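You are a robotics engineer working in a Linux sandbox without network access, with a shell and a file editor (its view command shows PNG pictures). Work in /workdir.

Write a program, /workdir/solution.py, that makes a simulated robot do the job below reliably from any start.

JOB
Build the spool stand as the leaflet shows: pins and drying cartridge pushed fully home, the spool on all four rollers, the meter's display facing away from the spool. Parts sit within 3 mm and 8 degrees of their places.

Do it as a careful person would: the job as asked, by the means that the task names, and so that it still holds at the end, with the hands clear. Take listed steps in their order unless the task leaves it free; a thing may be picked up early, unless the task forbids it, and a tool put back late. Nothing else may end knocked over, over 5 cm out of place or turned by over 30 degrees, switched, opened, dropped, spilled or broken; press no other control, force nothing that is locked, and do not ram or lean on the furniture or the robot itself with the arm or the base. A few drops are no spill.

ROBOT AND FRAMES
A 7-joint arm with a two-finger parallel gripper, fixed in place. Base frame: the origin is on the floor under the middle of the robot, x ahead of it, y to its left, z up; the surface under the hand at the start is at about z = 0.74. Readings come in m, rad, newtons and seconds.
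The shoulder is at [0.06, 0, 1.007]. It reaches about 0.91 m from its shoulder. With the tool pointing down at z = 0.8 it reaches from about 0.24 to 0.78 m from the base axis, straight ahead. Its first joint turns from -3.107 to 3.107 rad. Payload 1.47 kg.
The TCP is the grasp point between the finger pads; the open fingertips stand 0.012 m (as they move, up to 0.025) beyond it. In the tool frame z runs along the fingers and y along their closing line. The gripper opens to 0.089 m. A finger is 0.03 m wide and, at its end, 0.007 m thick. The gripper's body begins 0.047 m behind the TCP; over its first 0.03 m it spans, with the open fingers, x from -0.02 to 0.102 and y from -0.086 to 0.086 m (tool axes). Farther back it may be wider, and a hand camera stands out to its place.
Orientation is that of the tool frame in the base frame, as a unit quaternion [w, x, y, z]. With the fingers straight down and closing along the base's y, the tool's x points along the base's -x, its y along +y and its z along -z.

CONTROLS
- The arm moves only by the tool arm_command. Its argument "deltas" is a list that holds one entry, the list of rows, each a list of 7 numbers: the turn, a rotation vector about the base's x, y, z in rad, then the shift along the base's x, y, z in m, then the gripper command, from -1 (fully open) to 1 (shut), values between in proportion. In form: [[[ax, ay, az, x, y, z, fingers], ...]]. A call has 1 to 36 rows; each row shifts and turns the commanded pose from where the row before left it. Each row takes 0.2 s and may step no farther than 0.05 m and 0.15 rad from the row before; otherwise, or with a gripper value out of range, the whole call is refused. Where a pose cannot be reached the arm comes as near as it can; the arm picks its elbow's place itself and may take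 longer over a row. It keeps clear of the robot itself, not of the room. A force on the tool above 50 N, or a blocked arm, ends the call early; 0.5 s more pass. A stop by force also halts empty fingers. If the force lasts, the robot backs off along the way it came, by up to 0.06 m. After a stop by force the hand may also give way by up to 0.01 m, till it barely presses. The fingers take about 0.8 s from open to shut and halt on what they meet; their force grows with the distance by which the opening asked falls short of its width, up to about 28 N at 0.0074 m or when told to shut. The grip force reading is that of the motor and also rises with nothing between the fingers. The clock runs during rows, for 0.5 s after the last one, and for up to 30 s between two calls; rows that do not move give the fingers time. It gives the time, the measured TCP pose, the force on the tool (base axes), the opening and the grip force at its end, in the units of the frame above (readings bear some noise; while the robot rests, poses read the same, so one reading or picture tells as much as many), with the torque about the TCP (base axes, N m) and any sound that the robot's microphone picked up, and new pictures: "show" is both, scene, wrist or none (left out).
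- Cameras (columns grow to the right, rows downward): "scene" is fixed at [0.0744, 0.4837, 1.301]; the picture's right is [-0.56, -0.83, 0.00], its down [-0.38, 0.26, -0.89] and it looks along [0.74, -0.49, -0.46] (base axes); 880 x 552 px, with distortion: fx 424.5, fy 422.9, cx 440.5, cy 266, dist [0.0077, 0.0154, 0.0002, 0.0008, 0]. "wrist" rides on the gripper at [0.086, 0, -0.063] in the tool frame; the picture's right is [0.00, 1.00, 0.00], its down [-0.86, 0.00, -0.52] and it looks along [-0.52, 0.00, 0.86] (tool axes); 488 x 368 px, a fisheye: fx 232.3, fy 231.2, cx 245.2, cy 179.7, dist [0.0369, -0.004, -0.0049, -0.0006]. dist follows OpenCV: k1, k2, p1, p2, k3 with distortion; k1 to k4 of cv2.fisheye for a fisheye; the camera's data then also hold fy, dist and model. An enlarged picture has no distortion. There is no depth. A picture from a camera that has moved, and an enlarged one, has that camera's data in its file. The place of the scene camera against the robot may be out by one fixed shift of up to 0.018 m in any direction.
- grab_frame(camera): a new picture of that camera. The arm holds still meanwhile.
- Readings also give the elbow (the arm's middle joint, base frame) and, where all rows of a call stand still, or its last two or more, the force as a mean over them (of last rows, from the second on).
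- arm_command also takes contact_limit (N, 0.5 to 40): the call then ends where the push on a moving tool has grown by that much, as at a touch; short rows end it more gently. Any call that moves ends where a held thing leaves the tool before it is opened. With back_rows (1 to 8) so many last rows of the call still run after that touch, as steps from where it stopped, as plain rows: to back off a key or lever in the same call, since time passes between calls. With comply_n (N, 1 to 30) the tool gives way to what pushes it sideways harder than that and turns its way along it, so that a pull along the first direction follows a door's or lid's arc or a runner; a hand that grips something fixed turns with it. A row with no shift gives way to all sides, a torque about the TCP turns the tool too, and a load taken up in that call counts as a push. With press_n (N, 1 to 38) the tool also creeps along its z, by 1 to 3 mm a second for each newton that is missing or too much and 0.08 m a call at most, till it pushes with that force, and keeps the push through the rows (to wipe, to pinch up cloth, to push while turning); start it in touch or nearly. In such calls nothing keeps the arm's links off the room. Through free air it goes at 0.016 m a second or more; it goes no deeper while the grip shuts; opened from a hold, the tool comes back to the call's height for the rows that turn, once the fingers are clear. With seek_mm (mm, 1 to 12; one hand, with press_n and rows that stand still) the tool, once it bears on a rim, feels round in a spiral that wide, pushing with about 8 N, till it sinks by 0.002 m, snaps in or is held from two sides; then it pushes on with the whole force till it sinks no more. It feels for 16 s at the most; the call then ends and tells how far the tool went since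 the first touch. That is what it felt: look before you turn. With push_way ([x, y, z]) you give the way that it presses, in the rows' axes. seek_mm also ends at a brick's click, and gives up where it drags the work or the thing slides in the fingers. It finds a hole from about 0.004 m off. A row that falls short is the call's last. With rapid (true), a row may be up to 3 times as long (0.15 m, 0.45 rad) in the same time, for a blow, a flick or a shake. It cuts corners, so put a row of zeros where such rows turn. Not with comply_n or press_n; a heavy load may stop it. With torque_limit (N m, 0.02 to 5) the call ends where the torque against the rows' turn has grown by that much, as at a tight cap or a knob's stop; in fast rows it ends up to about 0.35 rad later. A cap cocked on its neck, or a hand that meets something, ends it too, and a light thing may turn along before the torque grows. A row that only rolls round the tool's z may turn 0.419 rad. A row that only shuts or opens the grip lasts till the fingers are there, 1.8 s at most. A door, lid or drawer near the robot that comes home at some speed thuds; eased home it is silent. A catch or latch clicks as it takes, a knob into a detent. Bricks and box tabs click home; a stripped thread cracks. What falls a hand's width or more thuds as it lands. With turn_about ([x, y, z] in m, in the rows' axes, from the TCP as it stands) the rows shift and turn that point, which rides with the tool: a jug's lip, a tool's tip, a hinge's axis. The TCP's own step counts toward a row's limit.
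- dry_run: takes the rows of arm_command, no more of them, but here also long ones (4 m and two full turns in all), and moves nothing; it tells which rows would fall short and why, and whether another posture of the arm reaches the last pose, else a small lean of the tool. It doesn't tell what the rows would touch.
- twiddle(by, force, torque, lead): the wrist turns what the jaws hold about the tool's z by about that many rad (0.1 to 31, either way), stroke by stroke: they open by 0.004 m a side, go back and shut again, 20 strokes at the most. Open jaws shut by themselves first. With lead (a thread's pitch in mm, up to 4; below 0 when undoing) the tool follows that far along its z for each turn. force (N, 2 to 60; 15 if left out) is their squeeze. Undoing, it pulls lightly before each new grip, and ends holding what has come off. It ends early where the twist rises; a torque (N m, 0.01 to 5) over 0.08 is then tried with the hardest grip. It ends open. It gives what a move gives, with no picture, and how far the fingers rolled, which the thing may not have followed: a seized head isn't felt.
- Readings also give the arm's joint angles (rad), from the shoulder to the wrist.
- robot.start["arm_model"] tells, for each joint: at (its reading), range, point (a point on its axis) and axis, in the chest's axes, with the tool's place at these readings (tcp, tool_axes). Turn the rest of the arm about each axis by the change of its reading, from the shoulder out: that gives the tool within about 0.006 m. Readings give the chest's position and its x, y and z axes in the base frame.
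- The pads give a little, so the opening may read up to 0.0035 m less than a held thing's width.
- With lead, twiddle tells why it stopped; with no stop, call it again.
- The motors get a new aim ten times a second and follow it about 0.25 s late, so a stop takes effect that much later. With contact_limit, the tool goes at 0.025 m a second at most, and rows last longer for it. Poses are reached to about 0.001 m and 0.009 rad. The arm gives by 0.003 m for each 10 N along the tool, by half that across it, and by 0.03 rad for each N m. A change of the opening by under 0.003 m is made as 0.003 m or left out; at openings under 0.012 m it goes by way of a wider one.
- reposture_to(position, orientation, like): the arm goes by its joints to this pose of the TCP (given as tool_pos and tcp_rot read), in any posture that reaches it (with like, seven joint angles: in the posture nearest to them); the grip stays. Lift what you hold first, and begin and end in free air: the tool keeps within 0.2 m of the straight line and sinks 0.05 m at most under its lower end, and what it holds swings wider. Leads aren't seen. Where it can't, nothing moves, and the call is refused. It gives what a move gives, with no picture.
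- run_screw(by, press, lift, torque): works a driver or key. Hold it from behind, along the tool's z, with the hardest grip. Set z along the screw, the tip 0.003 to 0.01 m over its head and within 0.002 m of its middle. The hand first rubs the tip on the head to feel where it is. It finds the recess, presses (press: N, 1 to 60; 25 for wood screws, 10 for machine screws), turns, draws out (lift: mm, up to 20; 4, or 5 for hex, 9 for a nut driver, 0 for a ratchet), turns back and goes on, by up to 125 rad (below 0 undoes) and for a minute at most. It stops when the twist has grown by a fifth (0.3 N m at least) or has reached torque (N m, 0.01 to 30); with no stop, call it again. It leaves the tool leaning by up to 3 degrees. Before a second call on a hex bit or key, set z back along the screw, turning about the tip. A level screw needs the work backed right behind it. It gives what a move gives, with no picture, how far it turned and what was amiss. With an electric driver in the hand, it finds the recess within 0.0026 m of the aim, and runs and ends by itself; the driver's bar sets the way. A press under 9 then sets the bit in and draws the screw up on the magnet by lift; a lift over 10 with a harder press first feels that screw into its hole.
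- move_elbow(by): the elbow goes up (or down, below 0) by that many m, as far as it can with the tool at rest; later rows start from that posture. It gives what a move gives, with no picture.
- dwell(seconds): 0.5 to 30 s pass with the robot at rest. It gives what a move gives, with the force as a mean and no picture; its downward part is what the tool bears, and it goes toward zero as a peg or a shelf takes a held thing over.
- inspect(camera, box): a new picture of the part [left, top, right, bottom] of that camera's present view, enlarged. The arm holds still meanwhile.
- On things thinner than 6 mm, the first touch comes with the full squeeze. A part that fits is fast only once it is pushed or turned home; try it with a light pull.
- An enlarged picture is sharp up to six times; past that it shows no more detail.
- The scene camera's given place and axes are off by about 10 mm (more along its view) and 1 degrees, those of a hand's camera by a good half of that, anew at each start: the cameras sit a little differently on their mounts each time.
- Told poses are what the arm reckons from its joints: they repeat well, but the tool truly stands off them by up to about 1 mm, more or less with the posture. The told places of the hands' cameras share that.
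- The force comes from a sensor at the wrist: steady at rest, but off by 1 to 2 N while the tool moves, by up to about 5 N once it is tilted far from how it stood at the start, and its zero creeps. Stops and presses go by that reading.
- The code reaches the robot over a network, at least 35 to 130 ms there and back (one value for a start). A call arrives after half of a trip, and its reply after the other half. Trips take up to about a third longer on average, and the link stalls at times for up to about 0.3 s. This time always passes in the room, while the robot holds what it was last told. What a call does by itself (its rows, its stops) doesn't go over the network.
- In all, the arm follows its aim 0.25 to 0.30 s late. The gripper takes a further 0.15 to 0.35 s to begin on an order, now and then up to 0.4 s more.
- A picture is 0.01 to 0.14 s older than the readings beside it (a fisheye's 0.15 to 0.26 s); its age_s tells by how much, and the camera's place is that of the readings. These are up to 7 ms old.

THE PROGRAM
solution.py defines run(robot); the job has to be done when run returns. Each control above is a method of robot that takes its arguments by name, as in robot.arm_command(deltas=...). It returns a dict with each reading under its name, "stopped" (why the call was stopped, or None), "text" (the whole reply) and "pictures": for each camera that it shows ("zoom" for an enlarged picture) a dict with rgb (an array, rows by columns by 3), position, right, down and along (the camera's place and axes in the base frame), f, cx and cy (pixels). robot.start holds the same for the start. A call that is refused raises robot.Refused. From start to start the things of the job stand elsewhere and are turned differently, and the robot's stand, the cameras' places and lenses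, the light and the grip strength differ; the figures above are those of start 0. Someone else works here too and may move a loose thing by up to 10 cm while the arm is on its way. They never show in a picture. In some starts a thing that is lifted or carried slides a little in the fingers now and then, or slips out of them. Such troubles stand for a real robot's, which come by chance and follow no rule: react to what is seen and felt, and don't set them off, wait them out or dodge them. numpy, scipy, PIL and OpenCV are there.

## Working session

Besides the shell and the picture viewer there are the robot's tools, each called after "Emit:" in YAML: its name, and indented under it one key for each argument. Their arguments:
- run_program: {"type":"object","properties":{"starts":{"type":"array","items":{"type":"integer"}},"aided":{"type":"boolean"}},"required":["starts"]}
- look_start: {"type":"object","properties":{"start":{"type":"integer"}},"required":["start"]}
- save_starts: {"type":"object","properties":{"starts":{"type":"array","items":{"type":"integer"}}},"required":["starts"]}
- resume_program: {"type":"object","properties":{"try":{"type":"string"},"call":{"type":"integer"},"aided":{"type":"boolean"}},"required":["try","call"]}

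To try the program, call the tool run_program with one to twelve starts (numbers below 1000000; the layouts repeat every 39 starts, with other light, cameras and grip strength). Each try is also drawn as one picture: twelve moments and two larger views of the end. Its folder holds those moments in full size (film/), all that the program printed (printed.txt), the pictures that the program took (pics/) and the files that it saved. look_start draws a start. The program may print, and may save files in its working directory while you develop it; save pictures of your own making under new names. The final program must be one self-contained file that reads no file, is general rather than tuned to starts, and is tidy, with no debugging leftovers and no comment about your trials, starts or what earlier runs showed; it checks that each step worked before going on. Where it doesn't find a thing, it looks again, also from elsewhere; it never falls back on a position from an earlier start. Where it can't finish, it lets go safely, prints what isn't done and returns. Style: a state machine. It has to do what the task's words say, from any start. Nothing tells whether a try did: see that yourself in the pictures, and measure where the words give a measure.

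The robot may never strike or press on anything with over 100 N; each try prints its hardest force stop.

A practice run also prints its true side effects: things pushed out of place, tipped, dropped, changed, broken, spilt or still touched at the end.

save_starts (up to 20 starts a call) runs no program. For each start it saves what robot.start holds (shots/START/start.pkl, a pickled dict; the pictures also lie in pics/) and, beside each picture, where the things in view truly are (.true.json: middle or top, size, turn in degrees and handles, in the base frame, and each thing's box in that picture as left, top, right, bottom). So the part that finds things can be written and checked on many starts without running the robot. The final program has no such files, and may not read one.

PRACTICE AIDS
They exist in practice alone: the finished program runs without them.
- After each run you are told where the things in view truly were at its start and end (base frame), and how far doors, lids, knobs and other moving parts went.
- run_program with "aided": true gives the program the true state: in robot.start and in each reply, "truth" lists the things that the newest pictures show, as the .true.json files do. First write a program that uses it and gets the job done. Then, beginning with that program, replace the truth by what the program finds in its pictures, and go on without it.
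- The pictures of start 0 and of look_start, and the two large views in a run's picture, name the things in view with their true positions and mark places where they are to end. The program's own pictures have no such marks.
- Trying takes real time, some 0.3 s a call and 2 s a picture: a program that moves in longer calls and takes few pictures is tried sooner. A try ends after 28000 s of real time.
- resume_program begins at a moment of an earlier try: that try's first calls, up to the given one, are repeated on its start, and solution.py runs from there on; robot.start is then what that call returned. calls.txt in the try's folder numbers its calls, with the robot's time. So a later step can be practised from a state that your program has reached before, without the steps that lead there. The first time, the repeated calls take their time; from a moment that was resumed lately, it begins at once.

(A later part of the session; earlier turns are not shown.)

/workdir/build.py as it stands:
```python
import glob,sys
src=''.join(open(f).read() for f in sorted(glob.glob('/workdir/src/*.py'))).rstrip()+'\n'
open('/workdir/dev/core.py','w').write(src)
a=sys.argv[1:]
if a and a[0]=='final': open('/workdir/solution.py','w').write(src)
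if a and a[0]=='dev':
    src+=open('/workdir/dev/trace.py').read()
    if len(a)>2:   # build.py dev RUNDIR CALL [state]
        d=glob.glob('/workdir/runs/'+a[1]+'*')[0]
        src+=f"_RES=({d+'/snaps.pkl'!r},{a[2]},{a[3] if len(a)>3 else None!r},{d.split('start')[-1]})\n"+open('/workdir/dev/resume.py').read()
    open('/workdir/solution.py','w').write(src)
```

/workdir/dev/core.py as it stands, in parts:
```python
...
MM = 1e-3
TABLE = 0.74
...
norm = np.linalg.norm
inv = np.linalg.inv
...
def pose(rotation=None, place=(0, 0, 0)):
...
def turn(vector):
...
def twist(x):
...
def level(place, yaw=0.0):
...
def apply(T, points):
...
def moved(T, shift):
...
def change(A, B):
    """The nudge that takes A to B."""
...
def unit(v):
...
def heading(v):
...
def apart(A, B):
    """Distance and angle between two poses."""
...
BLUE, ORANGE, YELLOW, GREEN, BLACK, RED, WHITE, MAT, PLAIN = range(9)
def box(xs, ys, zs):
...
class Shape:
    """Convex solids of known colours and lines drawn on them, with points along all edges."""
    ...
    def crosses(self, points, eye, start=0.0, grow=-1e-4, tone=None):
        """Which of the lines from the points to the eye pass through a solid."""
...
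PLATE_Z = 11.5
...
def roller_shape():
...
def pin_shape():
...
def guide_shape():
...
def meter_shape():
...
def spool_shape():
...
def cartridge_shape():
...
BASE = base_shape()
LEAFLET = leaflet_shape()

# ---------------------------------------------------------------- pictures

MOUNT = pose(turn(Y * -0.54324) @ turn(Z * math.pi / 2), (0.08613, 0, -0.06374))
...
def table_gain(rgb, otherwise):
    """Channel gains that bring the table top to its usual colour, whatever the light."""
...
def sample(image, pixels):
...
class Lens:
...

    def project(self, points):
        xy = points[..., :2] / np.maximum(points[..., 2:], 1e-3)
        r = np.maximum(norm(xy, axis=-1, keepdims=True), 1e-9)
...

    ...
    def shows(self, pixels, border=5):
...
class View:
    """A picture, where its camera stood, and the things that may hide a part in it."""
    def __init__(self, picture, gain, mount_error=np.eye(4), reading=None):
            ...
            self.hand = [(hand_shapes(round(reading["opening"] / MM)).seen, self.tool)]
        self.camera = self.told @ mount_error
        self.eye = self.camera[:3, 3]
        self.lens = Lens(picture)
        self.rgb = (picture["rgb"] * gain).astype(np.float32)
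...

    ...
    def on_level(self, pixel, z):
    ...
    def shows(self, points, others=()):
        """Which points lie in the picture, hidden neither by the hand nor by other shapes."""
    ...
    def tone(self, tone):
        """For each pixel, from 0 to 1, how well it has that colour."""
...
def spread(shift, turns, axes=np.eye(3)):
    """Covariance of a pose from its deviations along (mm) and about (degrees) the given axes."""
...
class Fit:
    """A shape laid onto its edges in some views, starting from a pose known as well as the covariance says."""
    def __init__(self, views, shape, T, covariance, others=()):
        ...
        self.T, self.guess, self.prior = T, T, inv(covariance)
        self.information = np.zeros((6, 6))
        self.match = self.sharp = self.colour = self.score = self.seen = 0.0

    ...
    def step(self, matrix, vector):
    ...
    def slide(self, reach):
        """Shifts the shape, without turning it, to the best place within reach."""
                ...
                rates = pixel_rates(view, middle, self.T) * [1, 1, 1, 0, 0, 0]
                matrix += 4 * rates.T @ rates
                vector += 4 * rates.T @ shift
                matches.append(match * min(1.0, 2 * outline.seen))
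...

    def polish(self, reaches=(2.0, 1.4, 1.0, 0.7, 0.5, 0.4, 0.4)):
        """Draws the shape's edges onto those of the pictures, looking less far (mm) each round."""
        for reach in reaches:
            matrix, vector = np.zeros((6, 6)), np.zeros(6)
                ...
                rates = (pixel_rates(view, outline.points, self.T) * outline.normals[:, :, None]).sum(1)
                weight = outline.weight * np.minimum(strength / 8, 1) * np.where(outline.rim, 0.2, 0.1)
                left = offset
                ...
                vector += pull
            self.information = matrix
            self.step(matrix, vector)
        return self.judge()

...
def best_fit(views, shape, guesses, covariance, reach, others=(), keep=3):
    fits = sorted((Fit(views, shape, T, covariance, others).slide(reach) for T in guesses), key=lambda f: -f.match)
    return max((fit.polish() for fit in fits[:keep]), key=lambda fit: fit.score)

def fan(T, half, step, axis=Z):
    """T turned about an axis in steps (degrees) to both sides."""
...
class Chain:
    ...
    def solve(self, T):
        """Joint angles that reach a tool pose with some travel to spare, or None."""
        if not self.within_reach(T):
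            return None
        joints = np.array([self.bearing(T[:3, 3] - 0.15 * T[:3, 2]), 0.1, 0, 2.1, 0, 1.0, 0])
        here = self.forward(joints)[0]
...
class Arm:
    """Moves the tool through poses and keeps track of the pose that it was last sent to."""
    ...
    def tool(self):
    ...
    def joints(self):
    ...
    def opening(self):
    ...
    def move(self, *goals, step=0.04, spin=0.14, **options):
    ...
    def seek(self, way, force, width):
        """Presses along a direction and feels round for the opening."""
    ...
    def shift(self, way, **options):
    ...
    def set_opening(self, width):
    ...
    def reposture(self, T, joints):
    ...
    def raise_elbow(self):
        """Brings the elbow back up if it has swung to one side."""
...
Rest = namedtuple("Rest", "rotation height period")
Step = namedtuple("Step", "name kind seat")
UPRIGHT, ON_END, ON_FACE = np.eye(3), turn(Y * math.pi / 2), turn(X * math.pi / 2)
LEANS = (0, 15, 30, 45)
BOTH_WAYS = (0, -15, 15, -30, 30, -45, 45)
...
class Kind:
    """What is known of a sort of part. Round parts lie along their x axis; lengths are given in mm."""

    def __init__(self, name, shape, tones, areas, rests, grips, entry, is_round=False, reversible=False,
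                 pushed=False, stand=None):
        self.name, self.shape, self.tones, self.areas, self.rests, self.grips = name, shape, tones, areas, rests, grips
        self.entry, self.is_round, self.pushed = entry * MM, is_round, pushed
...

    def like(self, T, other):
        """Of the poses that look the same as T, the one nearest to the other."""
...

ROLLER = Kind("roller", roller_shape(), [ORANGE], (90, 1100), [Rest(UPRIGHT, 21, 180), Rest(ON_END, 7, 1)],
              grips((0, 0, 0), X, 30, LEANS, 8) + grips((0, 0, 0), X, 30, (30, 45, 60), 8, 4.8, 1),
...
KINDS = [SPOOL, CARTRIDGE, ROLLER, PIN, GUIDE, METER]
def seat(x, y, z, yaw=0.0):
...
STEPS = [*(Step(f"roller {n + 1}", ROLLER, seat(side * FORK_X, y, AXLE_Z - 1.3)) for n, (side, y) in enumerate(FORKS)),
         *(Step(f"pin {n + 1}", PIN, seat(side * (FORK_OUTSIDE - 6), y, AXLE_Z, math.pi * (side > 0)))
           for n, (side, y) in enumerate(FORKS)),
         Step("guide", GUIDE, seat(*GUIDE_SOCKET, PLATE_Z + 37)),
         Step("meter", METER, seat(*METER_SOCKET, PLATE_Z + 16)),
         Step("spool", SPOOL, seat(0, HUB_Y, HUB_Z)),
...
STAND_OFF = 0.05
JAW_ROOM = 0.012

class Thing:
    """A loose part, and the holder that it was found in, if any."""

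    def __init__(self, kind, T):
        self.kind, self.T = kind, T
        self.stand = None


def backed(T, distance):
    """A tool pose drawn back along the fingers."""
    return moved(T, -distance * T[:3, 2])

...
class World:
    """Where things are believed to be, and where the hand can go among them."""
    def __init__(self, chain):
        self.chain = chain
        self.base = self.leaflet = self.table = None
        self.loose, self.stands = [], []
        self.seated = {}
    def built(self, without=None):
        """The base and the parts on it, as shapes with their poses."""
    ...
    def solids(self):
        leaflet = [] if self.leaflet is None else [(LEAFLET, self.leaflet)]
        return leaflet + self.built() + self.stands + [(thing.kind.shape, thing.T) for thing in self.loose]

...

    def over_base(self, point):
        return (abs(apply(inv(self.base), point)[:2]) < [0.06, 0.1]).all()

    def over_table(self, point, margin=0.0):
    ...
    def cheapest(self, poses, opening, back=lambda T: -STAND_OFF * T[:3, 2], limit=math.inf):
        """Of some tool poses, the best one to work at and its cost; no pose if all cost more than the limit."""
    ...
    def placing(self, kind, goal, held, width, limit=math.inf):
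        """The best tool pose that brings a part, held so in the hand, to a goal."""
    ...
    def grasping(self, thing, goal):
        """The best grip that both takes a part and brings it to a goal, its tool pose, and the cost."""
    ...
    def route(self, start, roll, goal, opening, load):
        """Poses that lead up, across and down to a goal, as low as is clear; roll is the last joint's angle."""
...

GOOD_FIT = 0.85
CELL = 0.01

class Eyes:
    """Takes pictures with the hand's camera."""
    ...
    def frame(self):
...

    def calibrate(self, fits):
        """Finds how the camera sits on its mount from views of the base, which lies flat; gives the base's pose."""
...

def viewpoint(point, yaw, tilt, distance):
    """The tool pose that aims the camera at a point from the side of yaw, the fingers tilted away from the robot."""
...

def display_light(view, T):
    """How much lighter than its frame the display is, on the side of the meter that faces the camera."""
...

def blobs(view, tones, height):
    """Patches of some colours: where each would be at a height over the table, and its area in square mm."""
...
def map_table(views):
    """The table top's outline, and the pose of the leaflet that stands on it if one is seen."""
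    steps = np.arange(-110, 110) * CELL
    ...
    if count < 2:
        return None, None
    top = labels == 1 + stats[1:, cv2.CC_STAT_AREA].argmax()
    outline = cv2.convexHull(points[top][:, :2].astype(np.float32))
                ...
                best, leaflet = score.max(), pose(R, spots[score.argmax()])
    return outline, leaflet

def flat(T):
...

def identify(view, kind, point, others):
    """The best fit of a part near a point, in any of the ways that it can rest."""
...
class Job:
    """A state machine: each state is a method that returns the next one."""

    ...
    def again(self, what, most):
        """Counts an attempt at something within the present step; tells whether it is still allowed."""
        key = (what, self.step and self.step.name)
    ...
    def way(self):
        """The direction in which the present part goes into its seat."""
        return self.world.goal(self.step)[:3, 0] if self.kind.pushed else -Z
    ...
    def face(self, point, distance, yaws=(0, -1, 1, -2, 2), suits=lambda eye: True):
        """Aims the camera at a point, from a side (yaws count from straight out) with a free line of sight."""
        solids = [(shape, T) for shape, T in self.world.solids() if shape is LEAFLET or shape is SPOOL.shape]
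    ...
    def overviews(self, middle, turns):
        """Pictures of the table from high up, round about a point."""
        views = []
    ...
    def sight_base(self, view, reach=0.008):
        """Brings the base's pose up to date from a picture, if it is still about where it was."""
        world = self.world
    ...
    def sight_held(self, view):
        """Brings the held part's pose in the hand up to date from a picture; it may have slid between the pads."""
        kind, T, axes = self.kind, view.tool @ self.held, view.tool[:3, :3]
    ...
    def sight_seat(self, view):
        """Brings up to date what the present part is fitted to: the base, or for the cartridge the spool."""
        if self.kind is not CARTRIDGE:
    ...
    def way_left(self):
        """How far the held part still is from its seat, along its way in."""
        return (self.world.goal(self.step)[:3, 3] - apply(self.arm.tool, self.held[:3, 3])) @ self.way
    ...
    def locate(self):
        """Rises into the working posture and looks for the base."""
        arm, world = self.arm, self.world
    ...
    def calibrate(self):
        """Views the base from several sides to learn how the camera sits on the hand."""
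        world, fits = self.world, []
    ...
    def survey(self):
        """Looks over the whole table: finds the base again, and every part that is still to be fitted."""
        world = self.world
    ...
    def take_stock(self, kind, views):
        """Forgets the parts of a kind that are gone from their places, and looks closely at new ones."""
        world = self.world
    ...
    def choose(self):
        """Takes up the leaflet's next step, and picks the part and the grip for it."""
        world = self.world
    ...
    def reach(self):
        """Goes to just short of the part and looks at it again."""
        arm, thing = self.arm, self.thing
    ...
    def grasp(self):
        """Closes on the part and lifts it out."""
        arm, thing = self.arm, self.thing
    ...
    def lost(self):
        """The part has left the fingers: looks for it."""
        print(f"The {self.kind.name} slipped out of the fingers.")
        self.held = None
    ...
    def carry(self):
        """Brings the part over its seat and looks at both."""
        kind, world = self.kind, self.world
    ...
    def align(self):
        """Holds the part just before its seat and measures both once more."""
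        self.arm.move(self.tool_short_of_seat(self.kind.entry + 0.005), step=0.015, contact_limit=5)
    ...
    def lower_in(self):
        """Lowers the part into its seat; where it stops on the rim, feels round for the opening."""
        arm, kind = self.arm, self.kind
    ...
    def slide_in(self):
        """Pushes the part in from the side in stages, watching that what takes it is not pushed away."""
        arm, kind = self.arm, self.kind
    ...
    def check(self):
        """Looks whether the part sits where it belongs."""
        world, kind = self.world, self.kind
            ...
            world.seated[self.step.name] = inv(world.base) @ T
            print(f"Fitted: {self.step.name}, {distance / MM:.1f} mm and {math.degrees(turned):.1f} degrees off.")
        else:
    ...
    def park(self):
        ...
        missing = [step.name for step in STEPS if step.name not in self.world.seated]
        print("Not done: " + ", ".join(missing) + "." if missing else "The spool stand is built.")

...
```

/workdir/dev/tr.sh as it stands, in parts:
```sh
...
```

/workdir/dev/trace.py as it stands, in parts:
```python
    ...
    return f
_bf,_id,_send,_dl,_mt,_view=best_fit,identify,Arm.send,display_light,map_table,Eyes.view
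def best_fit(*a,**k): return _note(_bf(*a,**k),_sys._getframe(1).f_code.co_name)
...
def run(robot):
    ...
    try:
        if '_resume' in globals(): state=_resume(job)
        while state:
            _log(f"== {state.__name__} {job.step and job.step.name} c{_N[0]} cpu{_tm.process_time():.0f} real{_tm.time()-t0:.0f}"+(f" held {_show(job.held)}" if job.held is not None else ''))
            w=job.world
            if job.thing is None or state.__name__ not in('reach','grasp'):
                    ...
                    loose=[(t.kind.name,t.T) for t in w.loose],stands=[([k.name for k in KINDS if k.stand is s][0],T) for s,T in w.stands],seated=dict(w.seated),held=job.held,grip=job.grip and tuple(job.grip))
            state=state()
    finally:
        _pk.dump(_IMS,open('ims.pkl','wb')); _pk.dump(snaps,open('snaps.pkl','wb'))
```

View /workdir/dev/b.png

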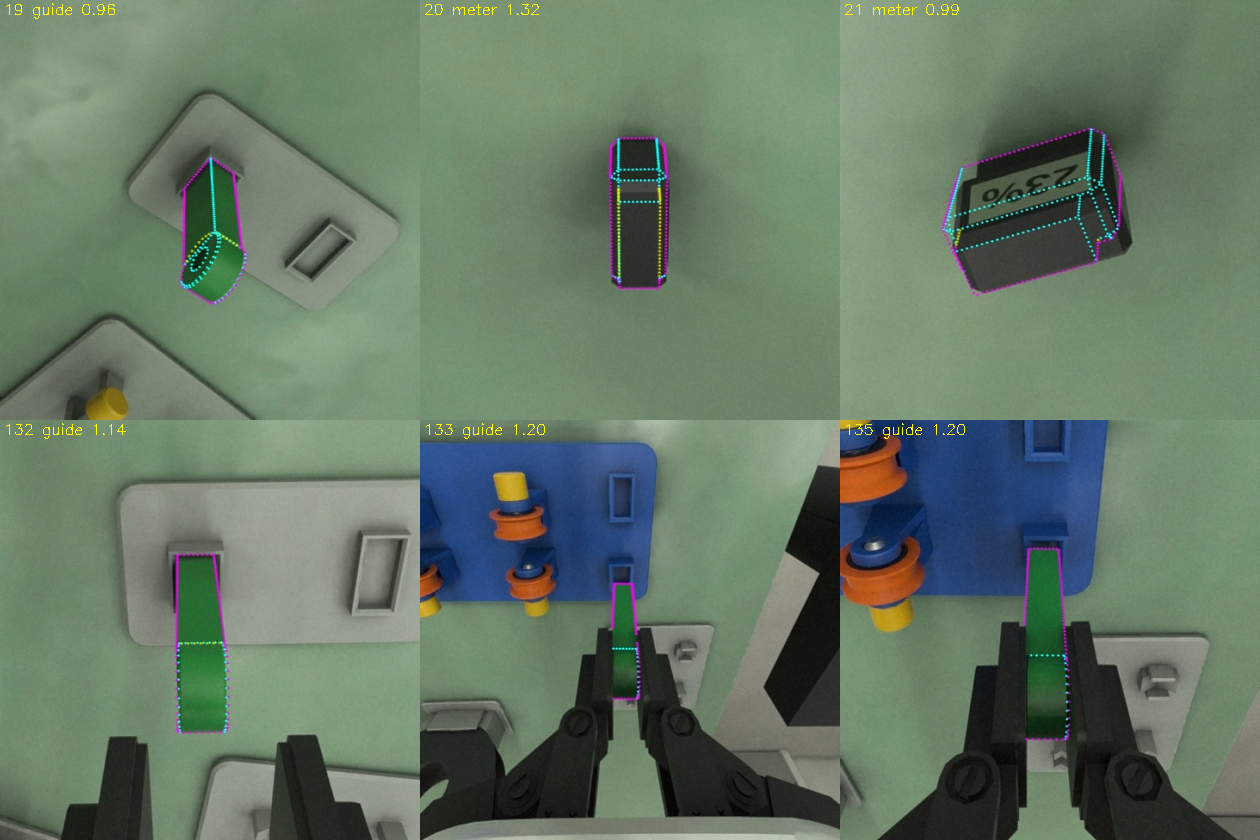

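View /workdir/dev/a.png

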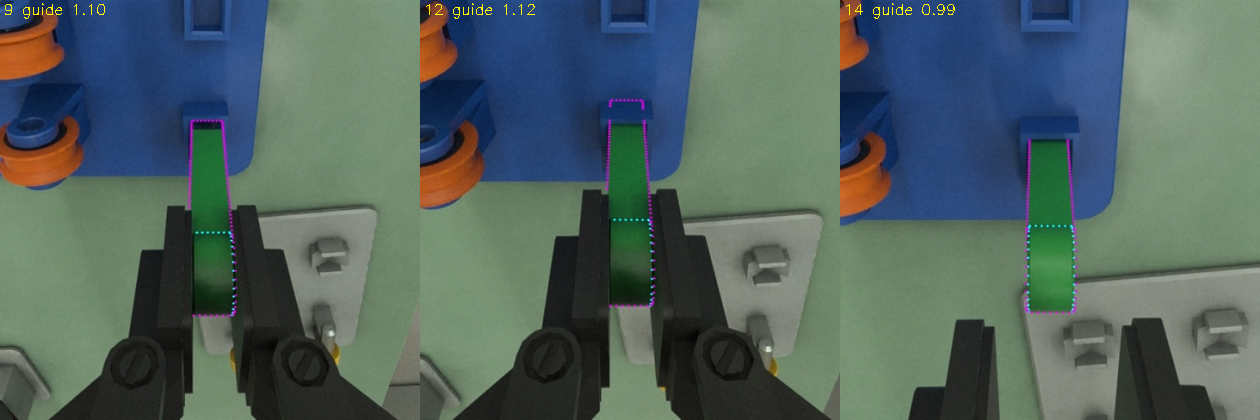

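```bash
cd /workdir
python3 - <<'E'
import re
def sub(p,a,b,n=1):
    s=open(p).read(); assert a in s,(p,a); open(p,'w').write(s.replace(a,b))
def cut(p,a,b,new):
    s=open(p).read(); i=s.index(a); j=s.index(b,i) if b else len(s); open(p,'w').write(s[:i]+new+s[j:])
p='src/c_vision.py'
sub(p,"matrix += 4 * rates.T @ rates","matrix += rates.T @ rates"); sub(p,"vector += 4 * rates.T @ shift","vector += rates.T @ shift")
sub(p,"np.where(outline.rim, 0.2, 0.1)","np.where(outline.rim, 0.02, 0.01)")
sub(p,"        self.information = np.zeros((6, 6))\n",""); sub(p,"            self.information = matrix\n","")
sub(p,"""    return max((fit.polish() for fit in fits[:keep]), key=lambda fit: fit.score)""","""    first = (4, 3) if reach > 0.015 else ()
    return max((fit.polish(first) for fit in fits[:keep]), key=lambda fit: fit.score)""")
sub(p,"""    def polish(self, reaches=(2.0, 1.4, 1.0, 0.7, 0.5, 0.4, 0.4)):""","""    def polish(self, first=()):""")
sub(p,"for reach in reaches:","for reach in (*first, 2.0, 1.4, 1.0, 0.7, 0.5, 0.4, 0.4):")
p='src/e_parts.py'
cut(p,"ROLLER = Kind(","KINDS =",'''ROLLER = Kind("roller", roller_shape(), [ORANGE], (90, 1100), entry=24.5, is_round=True, reversible=True,
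              rests=[Rest(UPRIGHT, 15, 180), Rest(ON_END, 6, 1)],
              holder=Holder(23.6, (-9.5, 9.5), (-10.5, 10.5), -9),
              grips=grips((0, 0, 0), X, 30, LEANS, 8) + grips((0, 0, 0), X, 30, (30, 45, 60), 8, 4.8, 1))
PIN = Kind("pin", pin_shape(), [YELLOW], (60, 500), entry=25, is_round=True,
           rests=[Rest(UPRIGHT, 8, 360), Rest(turn(Y * 0.168), 6.8, 360), Rest(ON_END.T, 19, 1)],
           holder=Holder(23.5, (-16, 14), (-4.5, 4.5), -4),
           grips=grips((-12.5, 0, 0), X, 16, LEANS, 6, 4.5), squeezes=grips((-0.5, 0, 4), Y, 37, [0], 0))
GUIDE = Kind("guide", guide_shape(), [GREEN], (120, 2000), entry=12, reversible=True,
             rests=[Rest(UPRIGHT, 37, 180), Rest(ON_FACE, 6, 360), Rest(turn(Y * 1.539), 10.2, 360)],
             holder=Holder(41.5, (-12.3, 12.3), (-9.3, 9.3), -28.5),
             grips=grips((0, 0, 26), X, 12, LEANS, 14) + grips((0, 0, 18), X, 12, (45, 60), 8, 8, 1)
             + grips((0, 0, 2), Y, 18, (45, 60), 8, 4.8, 1))
METER = Kind("meter", meter_shape(), [BLACK], (200, 1700), entry=8,
             rests=[Rest(UPRIGHT, 16, 180), Rest(ON_FACE, 7, 360), Rest(ON_END, 16, 360),
                    Rest(ON_FACE @ ON_FACE, 16, 180)],
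             grips=grips((0, 0, 6), X, 14, BOTH_WAYS[:3], 8) + grips((0, 0, 8), X, 14, BOTH_WAYS[3:], 3, cost=0.3)
             + grips((0, 0, 6), Y, 32, BOTH_WAYS[:5], 7, cost=0.5)
             + grips((0, 0, 10), Y, 32, (45, 60), 6, 5.8, 1) + grips((0, 0, 10), -Y, 32, (45, 60), 6, 5.8, 1))
SPOOL = Kind("spool", spool_shape(), [RED, BLACK], (3500, 26000), entry=8, is_round=True, reversible=True,
             rests=[Rest(UPRIGHT, 70, 180), Rest(ON_END, 21.8, 1)],
             holder=Holder(87.5, (-40, 40), (-50, 50), -57),
             grips=grips((0, 0, 48), Y, 44, [0], 18))
CARTRIDGE = Kind("cartridge", cartridge_shape(), [WHITE], (700, 5000), entry=40, is_round=True,
                 rests=[Rest(turn(Y * 0.108), 27.7, 360), Rest(ON_END, 29.5, 1)],
                 holder=Holder(36, (-22, 32), (-27, 27), -20),
                 grips=grips((-21.5, 0, 0), X, 22, LEANS + (60,), 8, 6), squeezes=grips((9.8, 0, 17), Y, 47, [0], 0))
''')
cut(p,"    def __init__(self, name, shape, tones","    def like",'''    def __init__(self, name, shape, tones, areas, entry, rests, grips, holder=None, squeezes=(), is_round=False,
                 reversible=False):
        self.name, self.shape, self.tones, self.areas = name, shape, tones, areas
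        self.entry, self.rests, self.grips, self.squeezes = entry * MM, rests, grips, squeezes
        self.is_round, self.pushed = is_round, bool(squeezes)
        rolls = np.radians(np.arange(0, 360, 10)) if is_round else [0]
        self.twins = [level((0, 0, 0), yaw) @ pose(turn(X * roll))
                      for yaw in ([0, math.pi] if reversible else [0]) for roll in rolls]
        self.holder = holder and Shape([(PLAIN, box(holder.xs, holder.ys, (-holder.height, holder.top)))], step=2)
        self.stored = Rest(UPRIGHT, holder.height, 180 if reversible else 360) if holder else rests[0]

''')
sub(p,'Step = namedtuple','Holder = namedtuple("Holder", "height xs ys top")\nStep = namedtuple')
sub(p,'''    """What is known of a sort of part. Round parts lie along their x axis; lengths are given in mm."""''','''    """What is known of a sort of part. Round parts lie along their x axis; lengths are given in mm.

    areas bound its patch in a picture, entry is its way from first touch to home, rests are the ways it can lie,
    and squeezes are the grips that press it home against what takes it.
    """''')
p='src/f_world.py'
cut(p,"class Thing:","def backed",'''class Thing:
    """A loose part: it lies in one of its usual ways (settled), perhaps in its holder, or anyhow."""

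    def __init__(self, kind, T, settled=False, stored=False):
        self.kind, self.T, self.settled, self.stored = kind, T, settled, stored

    def holder(self):
        return [(self.kind.holder, level(self.T[:3, 3], heading(self.T[:3, 0])))] if self.stored else []


''')
sub(p,"self.base = self.leaflet = self.table = None\n        self.loose, self.stands = [], []","self.base = self.leaflet = self.table = None\n        self.loose, self.empty_holders, self.bare_spots = [], [], []")
cut(p,"        return leaflet + self.built()","    def over_base",'''        holders = [holder for thing in self.loose for holder in thing.holder()] + self.empty_holders
        return leaflet + self.built() + holders + [(thing.kind.shape, thing.T) for thing in self.loose]

''')
p='src/g_eyes.py'
cut(p,"def identify(",None,'''def refit(views, thing, others, reach):
    """Fits a loose part anew near where it is believed to be."""
    slack = ([8, 8, 0.5], [0.1, 0.1, 6]) if thing.settled else ([8, 8, 6], [8, 8, 8])
    return best_fit(views, thing.kind.shape, fan(thing.T, 8, 4), doubt(thing.kind, thing.T, *slack), reach,
                    others + thing.holder())


def identify(views, kind, point, floors, others):
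    """The part near a point, in whichever way it rests on one of some levels; None if it isn't there."""
    ways = [(rest, floor) for floor in floors for rest in kind.rests] + [(kind.stored, TABLE)] * bool(kind.holder)
    guesses = []
    for rest, floor in ways:
        place = views[0].on_level(views[0].project(point), floor + rest.height * MM)
        poses = [pose(turn(Z * yaw) @ rest.rotation, place) for yaw in np.radians(np.arange(0, rest.period, 12))]
        fits = [Fit(views, kind.shape, T, doubt(kind, T, [20, 20, 0.5], [1, 1, 10]), others) for T in poses]
        fits.sort(key=lambda fit: -fit.slide(0.012 + 0.35 * kind.shape.radius).match)
        guesses += [Thing(kind, fit.T, True, rest is kind.stored and bool(kind.holder)) for fit in fits[:2]]
    found = sorted(((refit(views, thing, others, 0.005), thing) for thing in guesses), key=lambda pair: -pair[0].score)
    if found[0][0].score < SURE_FIT:
        askew = [Thing(kind, fit.T) for fit, _ in found[:4]]
        found += [(refit(views, thing, others, 0.016), thing) for thing in askew]
    fit, thing = max(found, key=lambda pair: pair[0].score + 0.1 * pair[1].settled)
    thing.T = fit.T
    return thing if fit.score > GOOD_FIT else None


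''')
sub(p,"GOOD_FIT = 0.85\n","GOOD_FIT, SURE_FIT = 0.85, 1.2\n")
cut(p,"    def calibrate(self, fits):","def viewpoint",'''    def calibrate(self, views, base):
        """Finds how the camera sits on its mount from views of the base, which lies flat; gives the base's pose."""
        def misses(x):
            each = [change(told @ twist(x[:6]) @ there, level((*x[6:8], TABLE), x[8])) for told, there in seen]
            return np.r_[np.ravel(each / np.repeat([0.0005, 0.003], 3)), x[:6] / np.repeat([0.008, 0.015], 3)]

        for reach in (0.03, 0.006):
            fits = [best_fit([view], BASE, fan(base, 4, 2), spread(20, 3), reach) for view in views]
            seen = [(view.told, inv(view.camera) @ fit.T) for view, fit in zip(views, fits) if fit.score > GOOD_FIT]
            if len(seen) < 3:
                return None
            x = least_squares(misses, np.r_[np.zeros(6), base[:2, 3], heading(base[:3, 0])], loss="soft_l1").x
            self.mount_error, base = twist(x[:6]), level((*x[6:8], TABLE), x[8])
            for view in views:
                view.mount(self.mount_error)
        return base if abs(misses(x)).max() < 6 else None


''')
sub(p,'''    """The table top's outline, and the pose of the leaflet that stands on it if one is seen."""''','''    """The table top's outline, spots with nothing near them, and the pose of the leaflet if it is seen."""''')
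sub(p,"        return None, None\n    top = labels","        return None\n    top = labels")
sub(p,"    return outline, leaflet","    bare = cv2.distanceTransform(top.astype(np.uint8), cv2.DIST_L2, 3) * CELL > 0.06\n    return outline, list(points[::3, ::3][bare[::3, ::3]]), leaflet")
p='src/c_vision.py'
sub(p,"""        self.camera = self.told @ mount_error
        self.eye = self.camera[:3, 3]
""","""        self.mount(mount_error)
""")
sub(p,"""    def project(self, points):
        return self.lens.project((points""","""    def mount(self, error):
        self.camera = self.told @ error
        self.eye = self.camera[:3, 3]

    def project(self, points):
        return self.lens.project((points""")
E
cat > src/h_job.py <<'E'
# ---------------------------------------------------------------- the job

HOVER = 0.025


class Job:
    """A state machine: each state is a method that returns the next one."""

    def __init__(self, robot):
        self.arm = Arm(robot)
        self.eyes = Eyes(self.arm)
        self.world = World(self.arm.chain)
        self.step = self.thing = self.grip = self.target = self.held = None
        self.tries = Counter()

    def run(self):
        state = self.locate
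        while state:
            state = state()

    def again(self, what, most):
        """Counts an attempt at something within the present step; tells whether it is still allowed."""
        key = (what, self.step and self.step.name)
        self.tries[key] += 1
        return self.tries[key] <= most

    @property
    def kind(self):
        return self.step.kind

    @property
    def way(self):
        """The direction in which the present part goes into its seat."""
        return self.world.goal(self.step)[:3, 0] if self.kind.pushed else -Z

    # ------------------------------------------------------------ moving and looking

    def travel(self, goal):
        arm = self.arm
        load = None if self.held is None else (self.kind.shape, self.held)
        path = None if goal is None else self.world.route(arm.aim, arm.joints[6], goal, arm.opening, load)
        if path is None or not arm.move(*path[:-1]):
            return False
        arm.raise_elbow()
        if max(apart(arm.tool, path[-2])) > 0.03:
            arm.aim = arm.tool
            return False
        return apart(arm.aim, goal)[0] < MM or arm.move(goal, contact_limit=8)

    def face(self, point, distance, yaws=(0, -1, 1, -2, 2), suits=lambda eye: True):
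        """Aims the camera at a point, from a side (yaws count from straight out) with a free line of sight."""
        solids = [(shape, T) for shape, T in self.world.solids() if shape is LEAFLET or shape is SPOOL.shape]
        poses = []
        for T in (viewpoint(point, heading(point) + yaw, tilt, distance) for yaw in yaws for tilt in (0, 0.26, 0.52, 0.78)):
            eye = apply(T, MOUNT[:3, 3])
            hidden = (shape.crosses(apply(inv(at), [point]), apply(inv(at), eye), 0.3, 0.02)[0] for shape, at in solids)
            if suits(eye) and not any(hidden):
                poses.append(T)
        return self.travel(self.world.cheapest(poses, self.arm.opening, lambda T: np.zeros(3))[0])

    def overviews(self, middle, turns):
        """Pictures of the table from high up, round about a point."""
        views = []
        radius = norm(middle[:2])
        outward = math.atan((radius - max(0.47, radius - 0.14)) / 0.46)
        for yaw in heading(middle) + np.array(turns):
            point = np.array([radius * math.cos(yaw), radius * math.sin(yaw), TABLE])
            if self.travel(viewpoint(point, yaw, 0.54 + outward, 0.46 / math.cos(outward))):
                views.append(self.eyes.frame())
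        return views

    def carried(self, view):
        return [] if self.held is None else [(self.kind.shape, view.tool @ self.held)]

    def sight_base(self, view, reach=0.008):
        """Brings the base's pose up to date from a picture, if it is still about where it was."""
        world = self.world
        fit = best_fit([view], BASE, fan(flat(world.base), 2, 2), spread([4, 4, 0.5], [0.15, 0.15, 1.5]), reach,
                       world.built()[1:] + self.carried(view), keep=2)
        if fit.score > GOOD_FIT:
            world.base = fit.T
        return fit.score > GOOD_FIT

    def sight_part(self, views, kind, T, others):
        """A part's pose from pictures, if it is about where it is expected; else None."""
        fit = best_fit(views, kind.shape, [T], doubt(kind, T, 2, 1.5), 0.006, others)
        return kind.like(fit.T, T) if fit.score > GOOD_FIT else None

    def sight_held(self, view):
        """Brings the held part's pose in the hand up to date from a picture; it may have slid between the pads."""
        kind, T, axes = self.kind, view.tool @ self.held, view.tool[:3, :3]
        others = self.world.built()
        fit = best_fit([view], kind.shape, [T], doubt(kind, T, [0.7, 0.3, 1.2], [0.7, 1, 0.7], axes), 0.002, others)
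        if fit.score < SURE_FIT + 0.1:
            loose = doubt(kind, T, [6, 0.5, 6], [1.5, 8, 1.5], axes)
            slid = best_fit([view], kind.shape, fan(T, 48, 8, axes[:, 1]), loose, 0.02, others)
            fit = slid if slid.score > fit.score + 0.1 else fit
        if fit.score > GOOD_FIT:
            self.held = inv(view.tool) @ kind.like(fit.T, T)
        return fit.score > GOOD_FIT

    def sight_seat(self, view):
        """Brings up to date what the present part is fitted to: the base, or for the cartridge the spool."""
        if self.kind is not CARTRIDGE:
            return self.sight_base(view)
        world = self.world
        T = self.sight_part([view], SPOOL, world.base @ world.seated["spool"], self.carried(view))
        if T is not None:
            world.seated["spool"] = inv(world.base) @ T
        return T is not None

    def seat_view(self, margin):
        part = self.arm.tool @ self.held if self.held is not None else self.world.goal(self.step)
        ends = part[:3, 3], self.world.goal(self.step)[:3, 3]
        return self.eyes.zoom(np.mean(ends, axis=0), self.kind.shape.radius + margin + norm(ends[1] - ends[0]) / 2)

    def holding(self):
        return abs(self.arm.opening - self.grip.width) < 0.005

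    def tool_short_of_seat(self, distance):
        goal = self.kind.like(self.world.goal(self.step), self.arm.aim @ self.held)
        return moved(goal @ inv(self.held), -self.way * distance)

    def way_left(self):
        """How far the held part still is from its seat, along its way in."""
        return (self.world.goal(self.step)[:3, 3] - apply(self.arm.tool, self.held[:3, 3])) @ self.way

    # ------------------------------------------------------------ states: finding things

    def locate(self):
        """Rises into the working posture and looks for the base."""
        arm, world = self.arm, self.world
        views = [View(p, table_gain(p["rgb"], self.eyes.gain)) for p in arm.robot.start["pictures"].values()]
        patches = [(area, *point) for view in views for point, area in blobs(view, [BLUE], 15) if area > 3000]
        middle = np.array(max(patches)[1:]) if patches else arm.tool[:3, 3]
        middle = np.r_[unit(middle[:2]) * np.clip(norm(middle[:2]), 0.45, 0.7), TABLE]
        high = viewpoint(np.r_[unit(middle[:2]) * 0.47, TABLE], heading(middle), 0.54, 0.46)
        arm.reposture(high, arm.chain.solve(high))
        for yaw in (0, -0.6, 0.6, -1.2, 1.2):
            world.base = find_base(self.overviews(middle, [yaw]), [])
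            if world.base is not None:
                return self.calibrate
        return self.give_up

    def calibrate(self):
        """Views the base from several sides to learn how the camera sits on the hand."""
        middle = self.world.base[:3, 3] + Z * 0.02
        views = [self.eyes.zoom(middle, 0.14) for yaw in (-2, -0.7, 0.7, 2) if self.face(middle, 0.3, [yaw])]
        base = self.eyes.calibrate(views, self.world.base)
        if base is None:
            return self.locate if self.again("calibrate", 3) else self.give_up
        self.world.base = base
        return self.survey

    def survey(self):
        """Looks over the whole table: finds the base again, and every part that is still to be fitted."""
        world = self.world
        if not self.again("survey", 6):
            return self.give_up
        wide = self.tries["survey", self.step and self.step.name] > 2
        views = self.overviews(world.base[:3, 3], (0.9, 0.45, 0, -0.45, -0.9) if wide else (0.5, 0, -0.5))
        base = find_base(views, self.carried(views[0])) if views else None
        if base is None or (table := map_table(views)) is None:
            return self.survey
        world.table, world.bare_spots, leaflet = table
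        world.leaflet = world.leaflet if leaflet is None else leaflet
        if apart(base, world.base)[0] > 0.004 or apart(base, world.base)[1] > 0.04:
            world.base = base
        for kind in KINDS:
            self.take_stock(kind, views)
        return self.choose if self.held is None else self.carry

    def take_stock(self, kind, views):
        """Forgets the parts of a kind that are gone from their places, and looks closely at new ones."""
        world = self.world
        screens = [] if world.leaflet is None else [(LEAFLET, world.leaflet)]
        spots = [(point, view) for view in views for point, area in blobs(view, kind.tones, kind.stored.height)
                 if kind.areas[0] < area < kind.areas[1] and world.over_table(point, -0.02)
                 and view.shows(point[None], screens + self.carried(view))[0]]
        near = 0.01 + 0.6 * kind.shape.radius
        world.loose = [thing for thing in world.loose if thing.kind is not kind
                       or any(norm((point - thing.T[:3, 3])[:2]) < near for point, _ in spots)]
        wanted = sum(step.kind is kind and step.name not in world.seated for step in STEPS)
        wanted -= self.held is not None and self.kind is kind
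        tried = []
        for point, view in sorted(spots, key=lambda spot: (-sum(norm(p - spot[0]) < near for p, _ in spots),
                                                           norm(spot[0] - spot[1].eye))):
            parts = world.built()[1:] + [(thing.kind.shape, thing.T) for thing in world.loose]
            if sum(thing.kind is kind for thing in world.loose) >= wanted or len(tried) > wanted + 3:
                break
            if all(norm(point - p) > near for p in tried) and view.shows(point[None], parts)[0]:
                tried.append(point)
                self.examine(kind, point)

    def examine(self, kind, point):
        """Looks closely for a part near a point, and notes it if it is there."""
        world = self.world
        if not self.face(point, 0.24 + kind.shape.radius):
            return
        views = [self.eyes.zoom(point, 0.025 + 1.3 * kind.shape.radius)]
        floors = [TABLE] + [TABLE + PLATE_Z * MM] * world.over_base(point)
        thing = identify(views, kind, point, floors, world.built() + self.carried(views[0]))
        if thing and kind is METER:
            point, face = thing.T[:3, 3], thing.T[:3, 1]
            if not self.face(point, 0.22, np.arange(-2.8, 2.9, 0.4), lambda eye: abs(unit(eye - point) @ face) > 0.48):
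                return
            views.append(self.eyes.zoom(point, 0.04))
            thing = identify(views, kind, point, floors, world.built())
            if thing and not display_agrees(views[1], thing.T):
                thing.T = thing.T @ level((0, 0, 0), math.pi)
        if thing and all(apart(thing.T, T)[0] > 0.008 for shape, T in world.solids() if shape is kind.shape):
            world.loose.append(thing)

    # ------------------------------------------------------------ states: taking a part

    def choose(self):
        """Takes up the leaflet's next step, and picks the part and the grip for it."""
        world = self.world
        self.step = next((step for step in STEPS if step.name not in world.seated), None)
        if self.step is None:
            return self.park
        goal = world.goal(self.step)
        things = [thing for thing in world.loose if thing.kind is self.kind]
        plans = [(*world.grasping(thing, goal), thing) for thing in things]
        if not plans or min(plan[2] for plan in plans) == math.inf:
            world.loose = [thing for thing in world.loose if thing not in things]
            return self.survey
        self.grip, self.target, _, self.thing = min(plans, key=lambda plan: plan[2] + apart(plan[3].T, goal)[0])
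        return self.reach

    def reach(self):
        """Goes to just short of the part and looks at it again."""
        arm, thing = self.arm, self.thing
        arm.set_opening(self.grip.width + JAW_ROOM)
        if not self.again("reach", 10):
            return self.give_up
        if self.travel(backed(self.target, STAND_OFF)):
            view = self.eyes.zoom(thing.T[:3, 3], 0.012 + 1.2 * thing.kind.shape.radius)
            fit = refit([view], thing, self.world.built(), 0.012)
            if fit.score > GOOD_FIT:
                T = thing.kind.like(fit.T, thing.T)
                distance, turned = apart(T, thing.T)
                self.target, thing.T = T @ inv(thing.T) @ self.target, T
                return self.grasp if distance < 0.005 and turned < 0.08 else self.choose
        self.world.loose.remove(thing)
        return self.survey

    def grasp(self):
        """Closes on the part and lifts it out."""
        arm, thing = self.arm, self.thing
        self.world.loose.remove(thing)
        arm.move(backed(self.target, STAND_OFF - 0.005), self.target, step=0.015, contact_limit=4)
        if apart(arm.tool, self.target)[0] < 0.003:
            arm.set_opening(0)
            if self.holding():
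                self.held = inv(self.target) @ thing.T
                self.world.empty_holders += thing.holder()
                arm.shift(Z * 0.04, step=0.01)
                return self.carry
            arm.set_opening(self.grip.width + JAW_ROOM)
        arm.move(backed(arm.aim, STAND_OFF), step=0.015)
        return self.survey

    def lost(self):
        """The part has left the fingers: looks for it."""
        print(f"The {self.kind.name} slipped out of the fingers.")
        self.held = None
        self.arm.set_opening(self.grip.width + JAW_ROOM)
        self.arm.shift(Z * 0.03)
        return self.survey

    # ------------------------------------------------------------ states: fitting a part

    def carry(self):
        """Brings the part over its seat and looks at both."""
        kind, world = self.kind, self.world
        if not self.holding():
            return self.lost
        if not self.again("carry", 8):
            return self.give_up
        home = world.placing(kind, world.goal(self.step), self.held, self.grip.width)[0]
        if home is None:
            return self.set_down
        if not self.travel(moved(home, Z * HOVER - self.way * (kind.entry + 0.008 * kind.pushed))) or not self.holding():
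            return self.carry
        view = self.seat_view(0.05)
        if not self.sight_held(view):
            return self.set_down if self.holding() else self.lost
        return self.align if self.sight_seat(view) else self.survey

    def align(self):
        """Holds the part just before its seat and measures both once more."""
        self.arm.move(self.tool_short_of_seat(self.kind.entry + 0.005), step=0.015, contact_limit=5)
        if not self.holding():
            return self.lost
        view = self.seat_view(0.02)
        if self.sight_held(view) and self.sight_seat(view):
            return self.slide_in if self.kind.pushed else self.lower_in
        self.arm.shift(Z * HOVER)
        return self.carry

    def lower_in(self):
        """Lowers the part into its seat; where it stops on the rim, feels round for the opening."""
        arm, kind = self.arm, self.kind
        arm.move(self.tool_short_of_seat(kind.entry + 0.002), step=0.002)
        if not arm.move(self.tool_short_of_seat(kind.entry - 0.003), step=0.001, contact_limit=2):
            arm.seek(-Z, 6, 3)
        for force in (3, 10, 20):
            if 0.001 < self.way_left() < kind.entry - 0.002:
                arm.shift(-Z * (self.way_left() + 0.002 + force * 0.0003), step=0.002, contact_limit=force)
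        if not self.holding():
            return self.lost
        view = self.seat_view(0.02)
        self.sight_seat(view)
        self.sight_held(view)
        if self.way_left() < 0.0025:
            return self.release
        arm.shift(Z * (kind.entry + HOVER - self.way_left()), step=0.01)
        return self.carry

    def slide_in(self):
        """Pushes the part in from the side in stages, watching that what takes it is not pushed away."""
        arm, kind = self.arm, self.kind
        arm.move(self.tool_short_of_seat(kind.entry + 0.002))
        left = kind.entry
        for stage in (kind.entry - 0.011, 0.003, -0.0005, -0.001):
            arm.move(self.tool_short_of_seat(stage), step=0.004, contact_limit=6)
            if not self.holding():
                return self.lost
            view = self.seat_view(0.02)
            self.sight_seat(view)
            self.sight_held(view)
            left = self.way_left()
            if left < 0.0005 or left > stage + 0.004:
                break
        if left < kind.entry / 2:
            return self.release
        arm.move(moved(arm.aim, -self.way * (kind.entry - left + 0.008)), step=0.005)
        arm.shift(Z * HOVER)
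        return self.carry

    def release(self):
        arm = self.arm
        arm.set_opening(self.grip.width + JAW_ROOM)
        self.held = None
        arm.move(backed(arm.aim, 0.015), backed(arm.aim, STAND_OFF), step=0.015)
        return self.check

    def check(self):
        """Looks whether the part sits where it belongs."""
        world, kind = self.world, self.kind
        world.seated[self.step.name] = inv(world.base) @ world.goal(self.step)
        view = self.seat_view(0.02)
        self.sight_seat(view)
        goal = world.goal(self.step)
        T = self.sight_part([view], kind, goal, world.built(self.step))
        del world.seated[self.step.name]
        if T is None:
            return self.survey
        distance, turned = apart(T, goal)
        if distance < 0.002 and turned < 0.09:
            world.seated[self.step.name] = inv(world.base) @ T
            print(f"Fitted: {self.step.name}, {distance / MM:.1f} mm and {math.degrees(turned):.1f} degrees off.")
        else:
            world.loose.append(Thing(kind, T))
        return self.choose

    def set_down(self):
        return self.give_up

    # ------------------------------------------------------------ states: ending

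    def park(self):
        self.arm.shift(Z * 0.08)
        missing = [step.name for step in STEPS if step.name not in self.world.seated]
        print("Not done: " + ", ".join(missing) + "." if missing else "The spool stand is built.")

    def give_up(self):
        return self.park


def run(robot):
    Job(robot).run()
E
python3 - <<'E'
def sub(p,a,b,n=1):
    s=open(p).read(); assert a in s,(p,a); open(p,'w').write(s.replace(a,b))
def cut(p,a,b,new):
    s=open(p).read(); i=s.index(a); j=s.index(b,i) if b else len(s); open(p,'w').write(s[:i]+new+s[j:])
open('dev/ed.py','w').write('''def sub(p,a,b):
    p='/workdir/'+p; s=open(p).read(); assert a in s,(p,a); open(p,'w').write(s.replace(a,b))
def cut(p,a,b,new):
    p='/workdir/'+p; s=open(p).read(); i=s.index(a); j=s.index(b,i) if b else len(s); open(p,'w').write(s[:i]+new+s[j:])
A,B,C,D,E,F,G,H=['src/'+n+'.py' for n in 'a_geometry b_shapes c_vision d_arm e_parts f_world g_eyes h_job'.split()]
''')
p='src/g_eyes.py'
cut(p,"def display_light","def blobs",'''def display_agrees(view, T):
    """Whether the meter's face towards the camera is light or dark, as it would be with the meter at T."""
    side = np.sign(apply(inv(T), view.eye)[1])
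    face = np.array([(x, 7 * side, z) for x in np.linspace(-10, 10, 15) for z in np.linspace(0, 10, 8)]) * MM
    dark = sample(view.tone(BLACK), view.project(apply(T, face))[None]).mean()
    return (dark < 0.65) == (side < 0)


''')
sub('src/f_world.py',"return (abs(apply(inv(self.base), point)[:2]) < [0.06, 0.1]).all()","return bool((abs(apply(inv(self.base), point)[:2]) < [0.07, 0.11]).all())")
p='dev/trace.py'
cut(p,"_bf,_id,","def _s(",'''_bf,_id,_send,_dl,_mt,_rf=best_fit,identify,Arm.send,display_agrees,map_table,refit
_Q=[0]
def best_fit(*a,**k):
    f=_bf(*a,**k); return f if _Q[0] else _note(f,_sys._getframe(1).f_code.co_name)
def refit(v,thing,*a):
    f=_rf(v,thing,*a)
    if _Q[0]: _Q.append((f,thing))
    return f
def identify(*a,**k):
    _Q[:]=[1]; r=_id(*a,**k); L=sorted(_Q[1:],key=lambda p:-p[0].score-.1*p[1].settled); _Q[:]=[0]
    _note(L[0][0],'identify'); _log('     settled',L[0][1].settled,'stored',L[0][1].stored,'others',[(round(f.score,2),round(f.T[2,3]*1e3-740)) for f,t in L[1:5]]); return r
def display_agrees(view,T):
    side=np.sign(apply(inv(T),view.eye)[1]); face=np.array([(x,7*side,z) for x in np.linspace(-10,10,15) for z in np.linspace(0,10,8)])*MM
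    r=_dl(view,T); _log('   display',r,side,sample(view.tone(BLACK),view.project(apply(T,face))[None]).mean()); _IMS.append(('disp',cv2.imencode('.jpg',np.clip(view.rgb,0,255).astype(np.uint8))[1])); return r
def map_table(views):
    r=_mt(views); _log('   leaflet',None if r is None or r[-1] is None else _show(r[-1]))
    for v in views: _IMS.append(('frame',cv2.imencode('.jpg',np.clip(v.rgb,0,255).astype(np.uint8))[1]))
    return r
_vw=Eyes.view; _PICS=[]
def _v(self,picture):
    v=_vw(self,picture); _PICS.append((_N[0],len(_IMS),{k:(cv2.imencode('.png',x)[1] if k=='rgb' else x) for k,x in picture.items()},self.gain,self.mount_error,{k:self.arm.reading[k] for k in('tool_pos','opening')})); return v
Eyes.view=_v
''')
cut(p,"            w=job.world","            state=state()",'''            if state.__name__=='choose':
                for s in STEPS:
                    if any(s.name.startswith(x) for x in SKIP): job.world.seated.setdefault(s.name,s.seat)
''')
sub(p,"_pk.dump(snaps,open('snaps.pkl','wb'))","_pk.dump(_PICS,open('views.pkl','wb'))")
sub(p,"        if '_resume' in globals(): state=_resume(job)\n","")
open('build.py','w').write('''import glob,sys
src=''.join(open(f).read() for f in sorted(glob.glob('/workdir/src/*.py'))).rstrip()+'\\n'
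open('/workdir/dev/core.py','w').write(src)
a=sys.argv[1:]
if a and a[0]=='final': open('/workdir/solution.py','w').write(src)
if a and a[0]=='dev':   # build.py dev [step names to skip ...] [file.py to append]
    src+=open('/workdir/dev/trace.py').read()+f"SKIP={[x for x in a[1:] if not x.endswith('.py')]!r}\\n"+''.join(open(x).read() for x in a[1:] if x.endswith('.py'))
    open('/workdir/solution.py','w').write(src)
''')
E
python3 build.py dev pin && python3 -c "import solution"
```

```text
(no output)
```

Emit:
run_program:
  starts: [0]

```text
start 0: the program ran to its end; ended at 443 s after 201 calls; force stops 0; side effects: ss dryer is still touched; picture: runs/020_start0/film.png
truly, at the start (base frame, m): roller stand base middle [0.468, -0.073, 0.766], turned -93.0 degrees; orange roller middle [0.33, 0.058, 0.764], turned 1.0 degrees; yellow axle pin middle [0.329, 0.127, 0.764], turned 91.0 degrees; orange roller middle [0.386, 0.058, 0.764], turned 1.0 degrees; yellow axle pin middle [0.385, 0.127, 0.764], turned 91.0 degrees; orange roller middle [0.331, -0.196, 0.764], turned 2.0 degrees; yellow axle pin middle [0.333, -0.265, 0.764], turned 92.0 degrees; orange roller middle [0.387, -0.194, 0.764], turned 2.0 degrees; yellow axle pin middle [0.389, -0.263, 0.764], turned 92.0 degrees; small red spool middle [0.6, 0.188, 0.828], turned -91.0 degrees; white drying cartridge middle [0.505, -0.227, 0.776], turned 73.0 degrees; green filament guide middle [0.441, -0.385, 0.782], turned -79.0 degrees; damp meter middle [0.6, -0.402, 0.756], turned -148.0 degrees; roller holder middle [0.358, 0.098, 0.751], turned -89.0 degrees; cartridge rest middle [0.506, -0.223, 0.748], turned -107.0 degrees; spool chock middle [0.6, 0.188, 0.756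], turned -88.0 degrees
truly, at the end (base frame, m): roller stand base middle [0.464, -0.072, 0.766], turned -94.0 degrees; orange roller middle [0.531, -0.057, 0.783], turned -4.0 degrees; yellow axle pin middle [0.329, 0.127, 0.764], turned 85.0 degrees; orange roller middle [0.451, -0.051, 0.783], turned 111.0 degrees; yellow axle pin middle [0.385, 0.127, 0.764], turned 85.0 degrees; orange roller middle [0.528, -0.097, 0.783], turned -2.0 degrees; yellow axle pin middle [0.333, -0.265, 0.764], turned 92.0 degrees; orange roller middle [0.448, -0.092, 0.783], turned 42.0 degrees; yellow axle pin middle [0.389, -0.263, 0.764], turned 92.0 degrees; small red spool middle [0.489, -0.073, 0.854], turned -5.0 degrees; white drying cartridge middle [0.433, -0.117, 0.998], turned 69.0 degrees; green filament guide middle [0.39, -0.037, 0.789], turned -94.0 degrees; damp meter middle [0.385, -0.094, 0.768], turned -94.0 degrees; cartridge rest middle [0.506, -0.223, 0.748], turned -107.0 degrees; roller holder middle [0.36, -0.235, 0.751], turned -88.0 degrees; guide holder middle [0.412, -0.391, 0.746], turned -79.0 degrees
Fitted: roller 1, 0.7 mm and 0.0 degrees off.
Fitted: roller 2, 0.9 mm and 0.1 degrees off.
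Fitted: roller 3, 0.3 mm and 0.1 degrees off.
Fitted: roller 4, 0.8 mm and 0.2 degrees off.
Fitted: guide, 0.7 mm and 0.2 degrees off.
Fitted: meter, 0.4 mm and 0.4 degrees off.
Fitted: spool, 2.0 mm and 0.2 degrees off.
Not done: cartridge.
```

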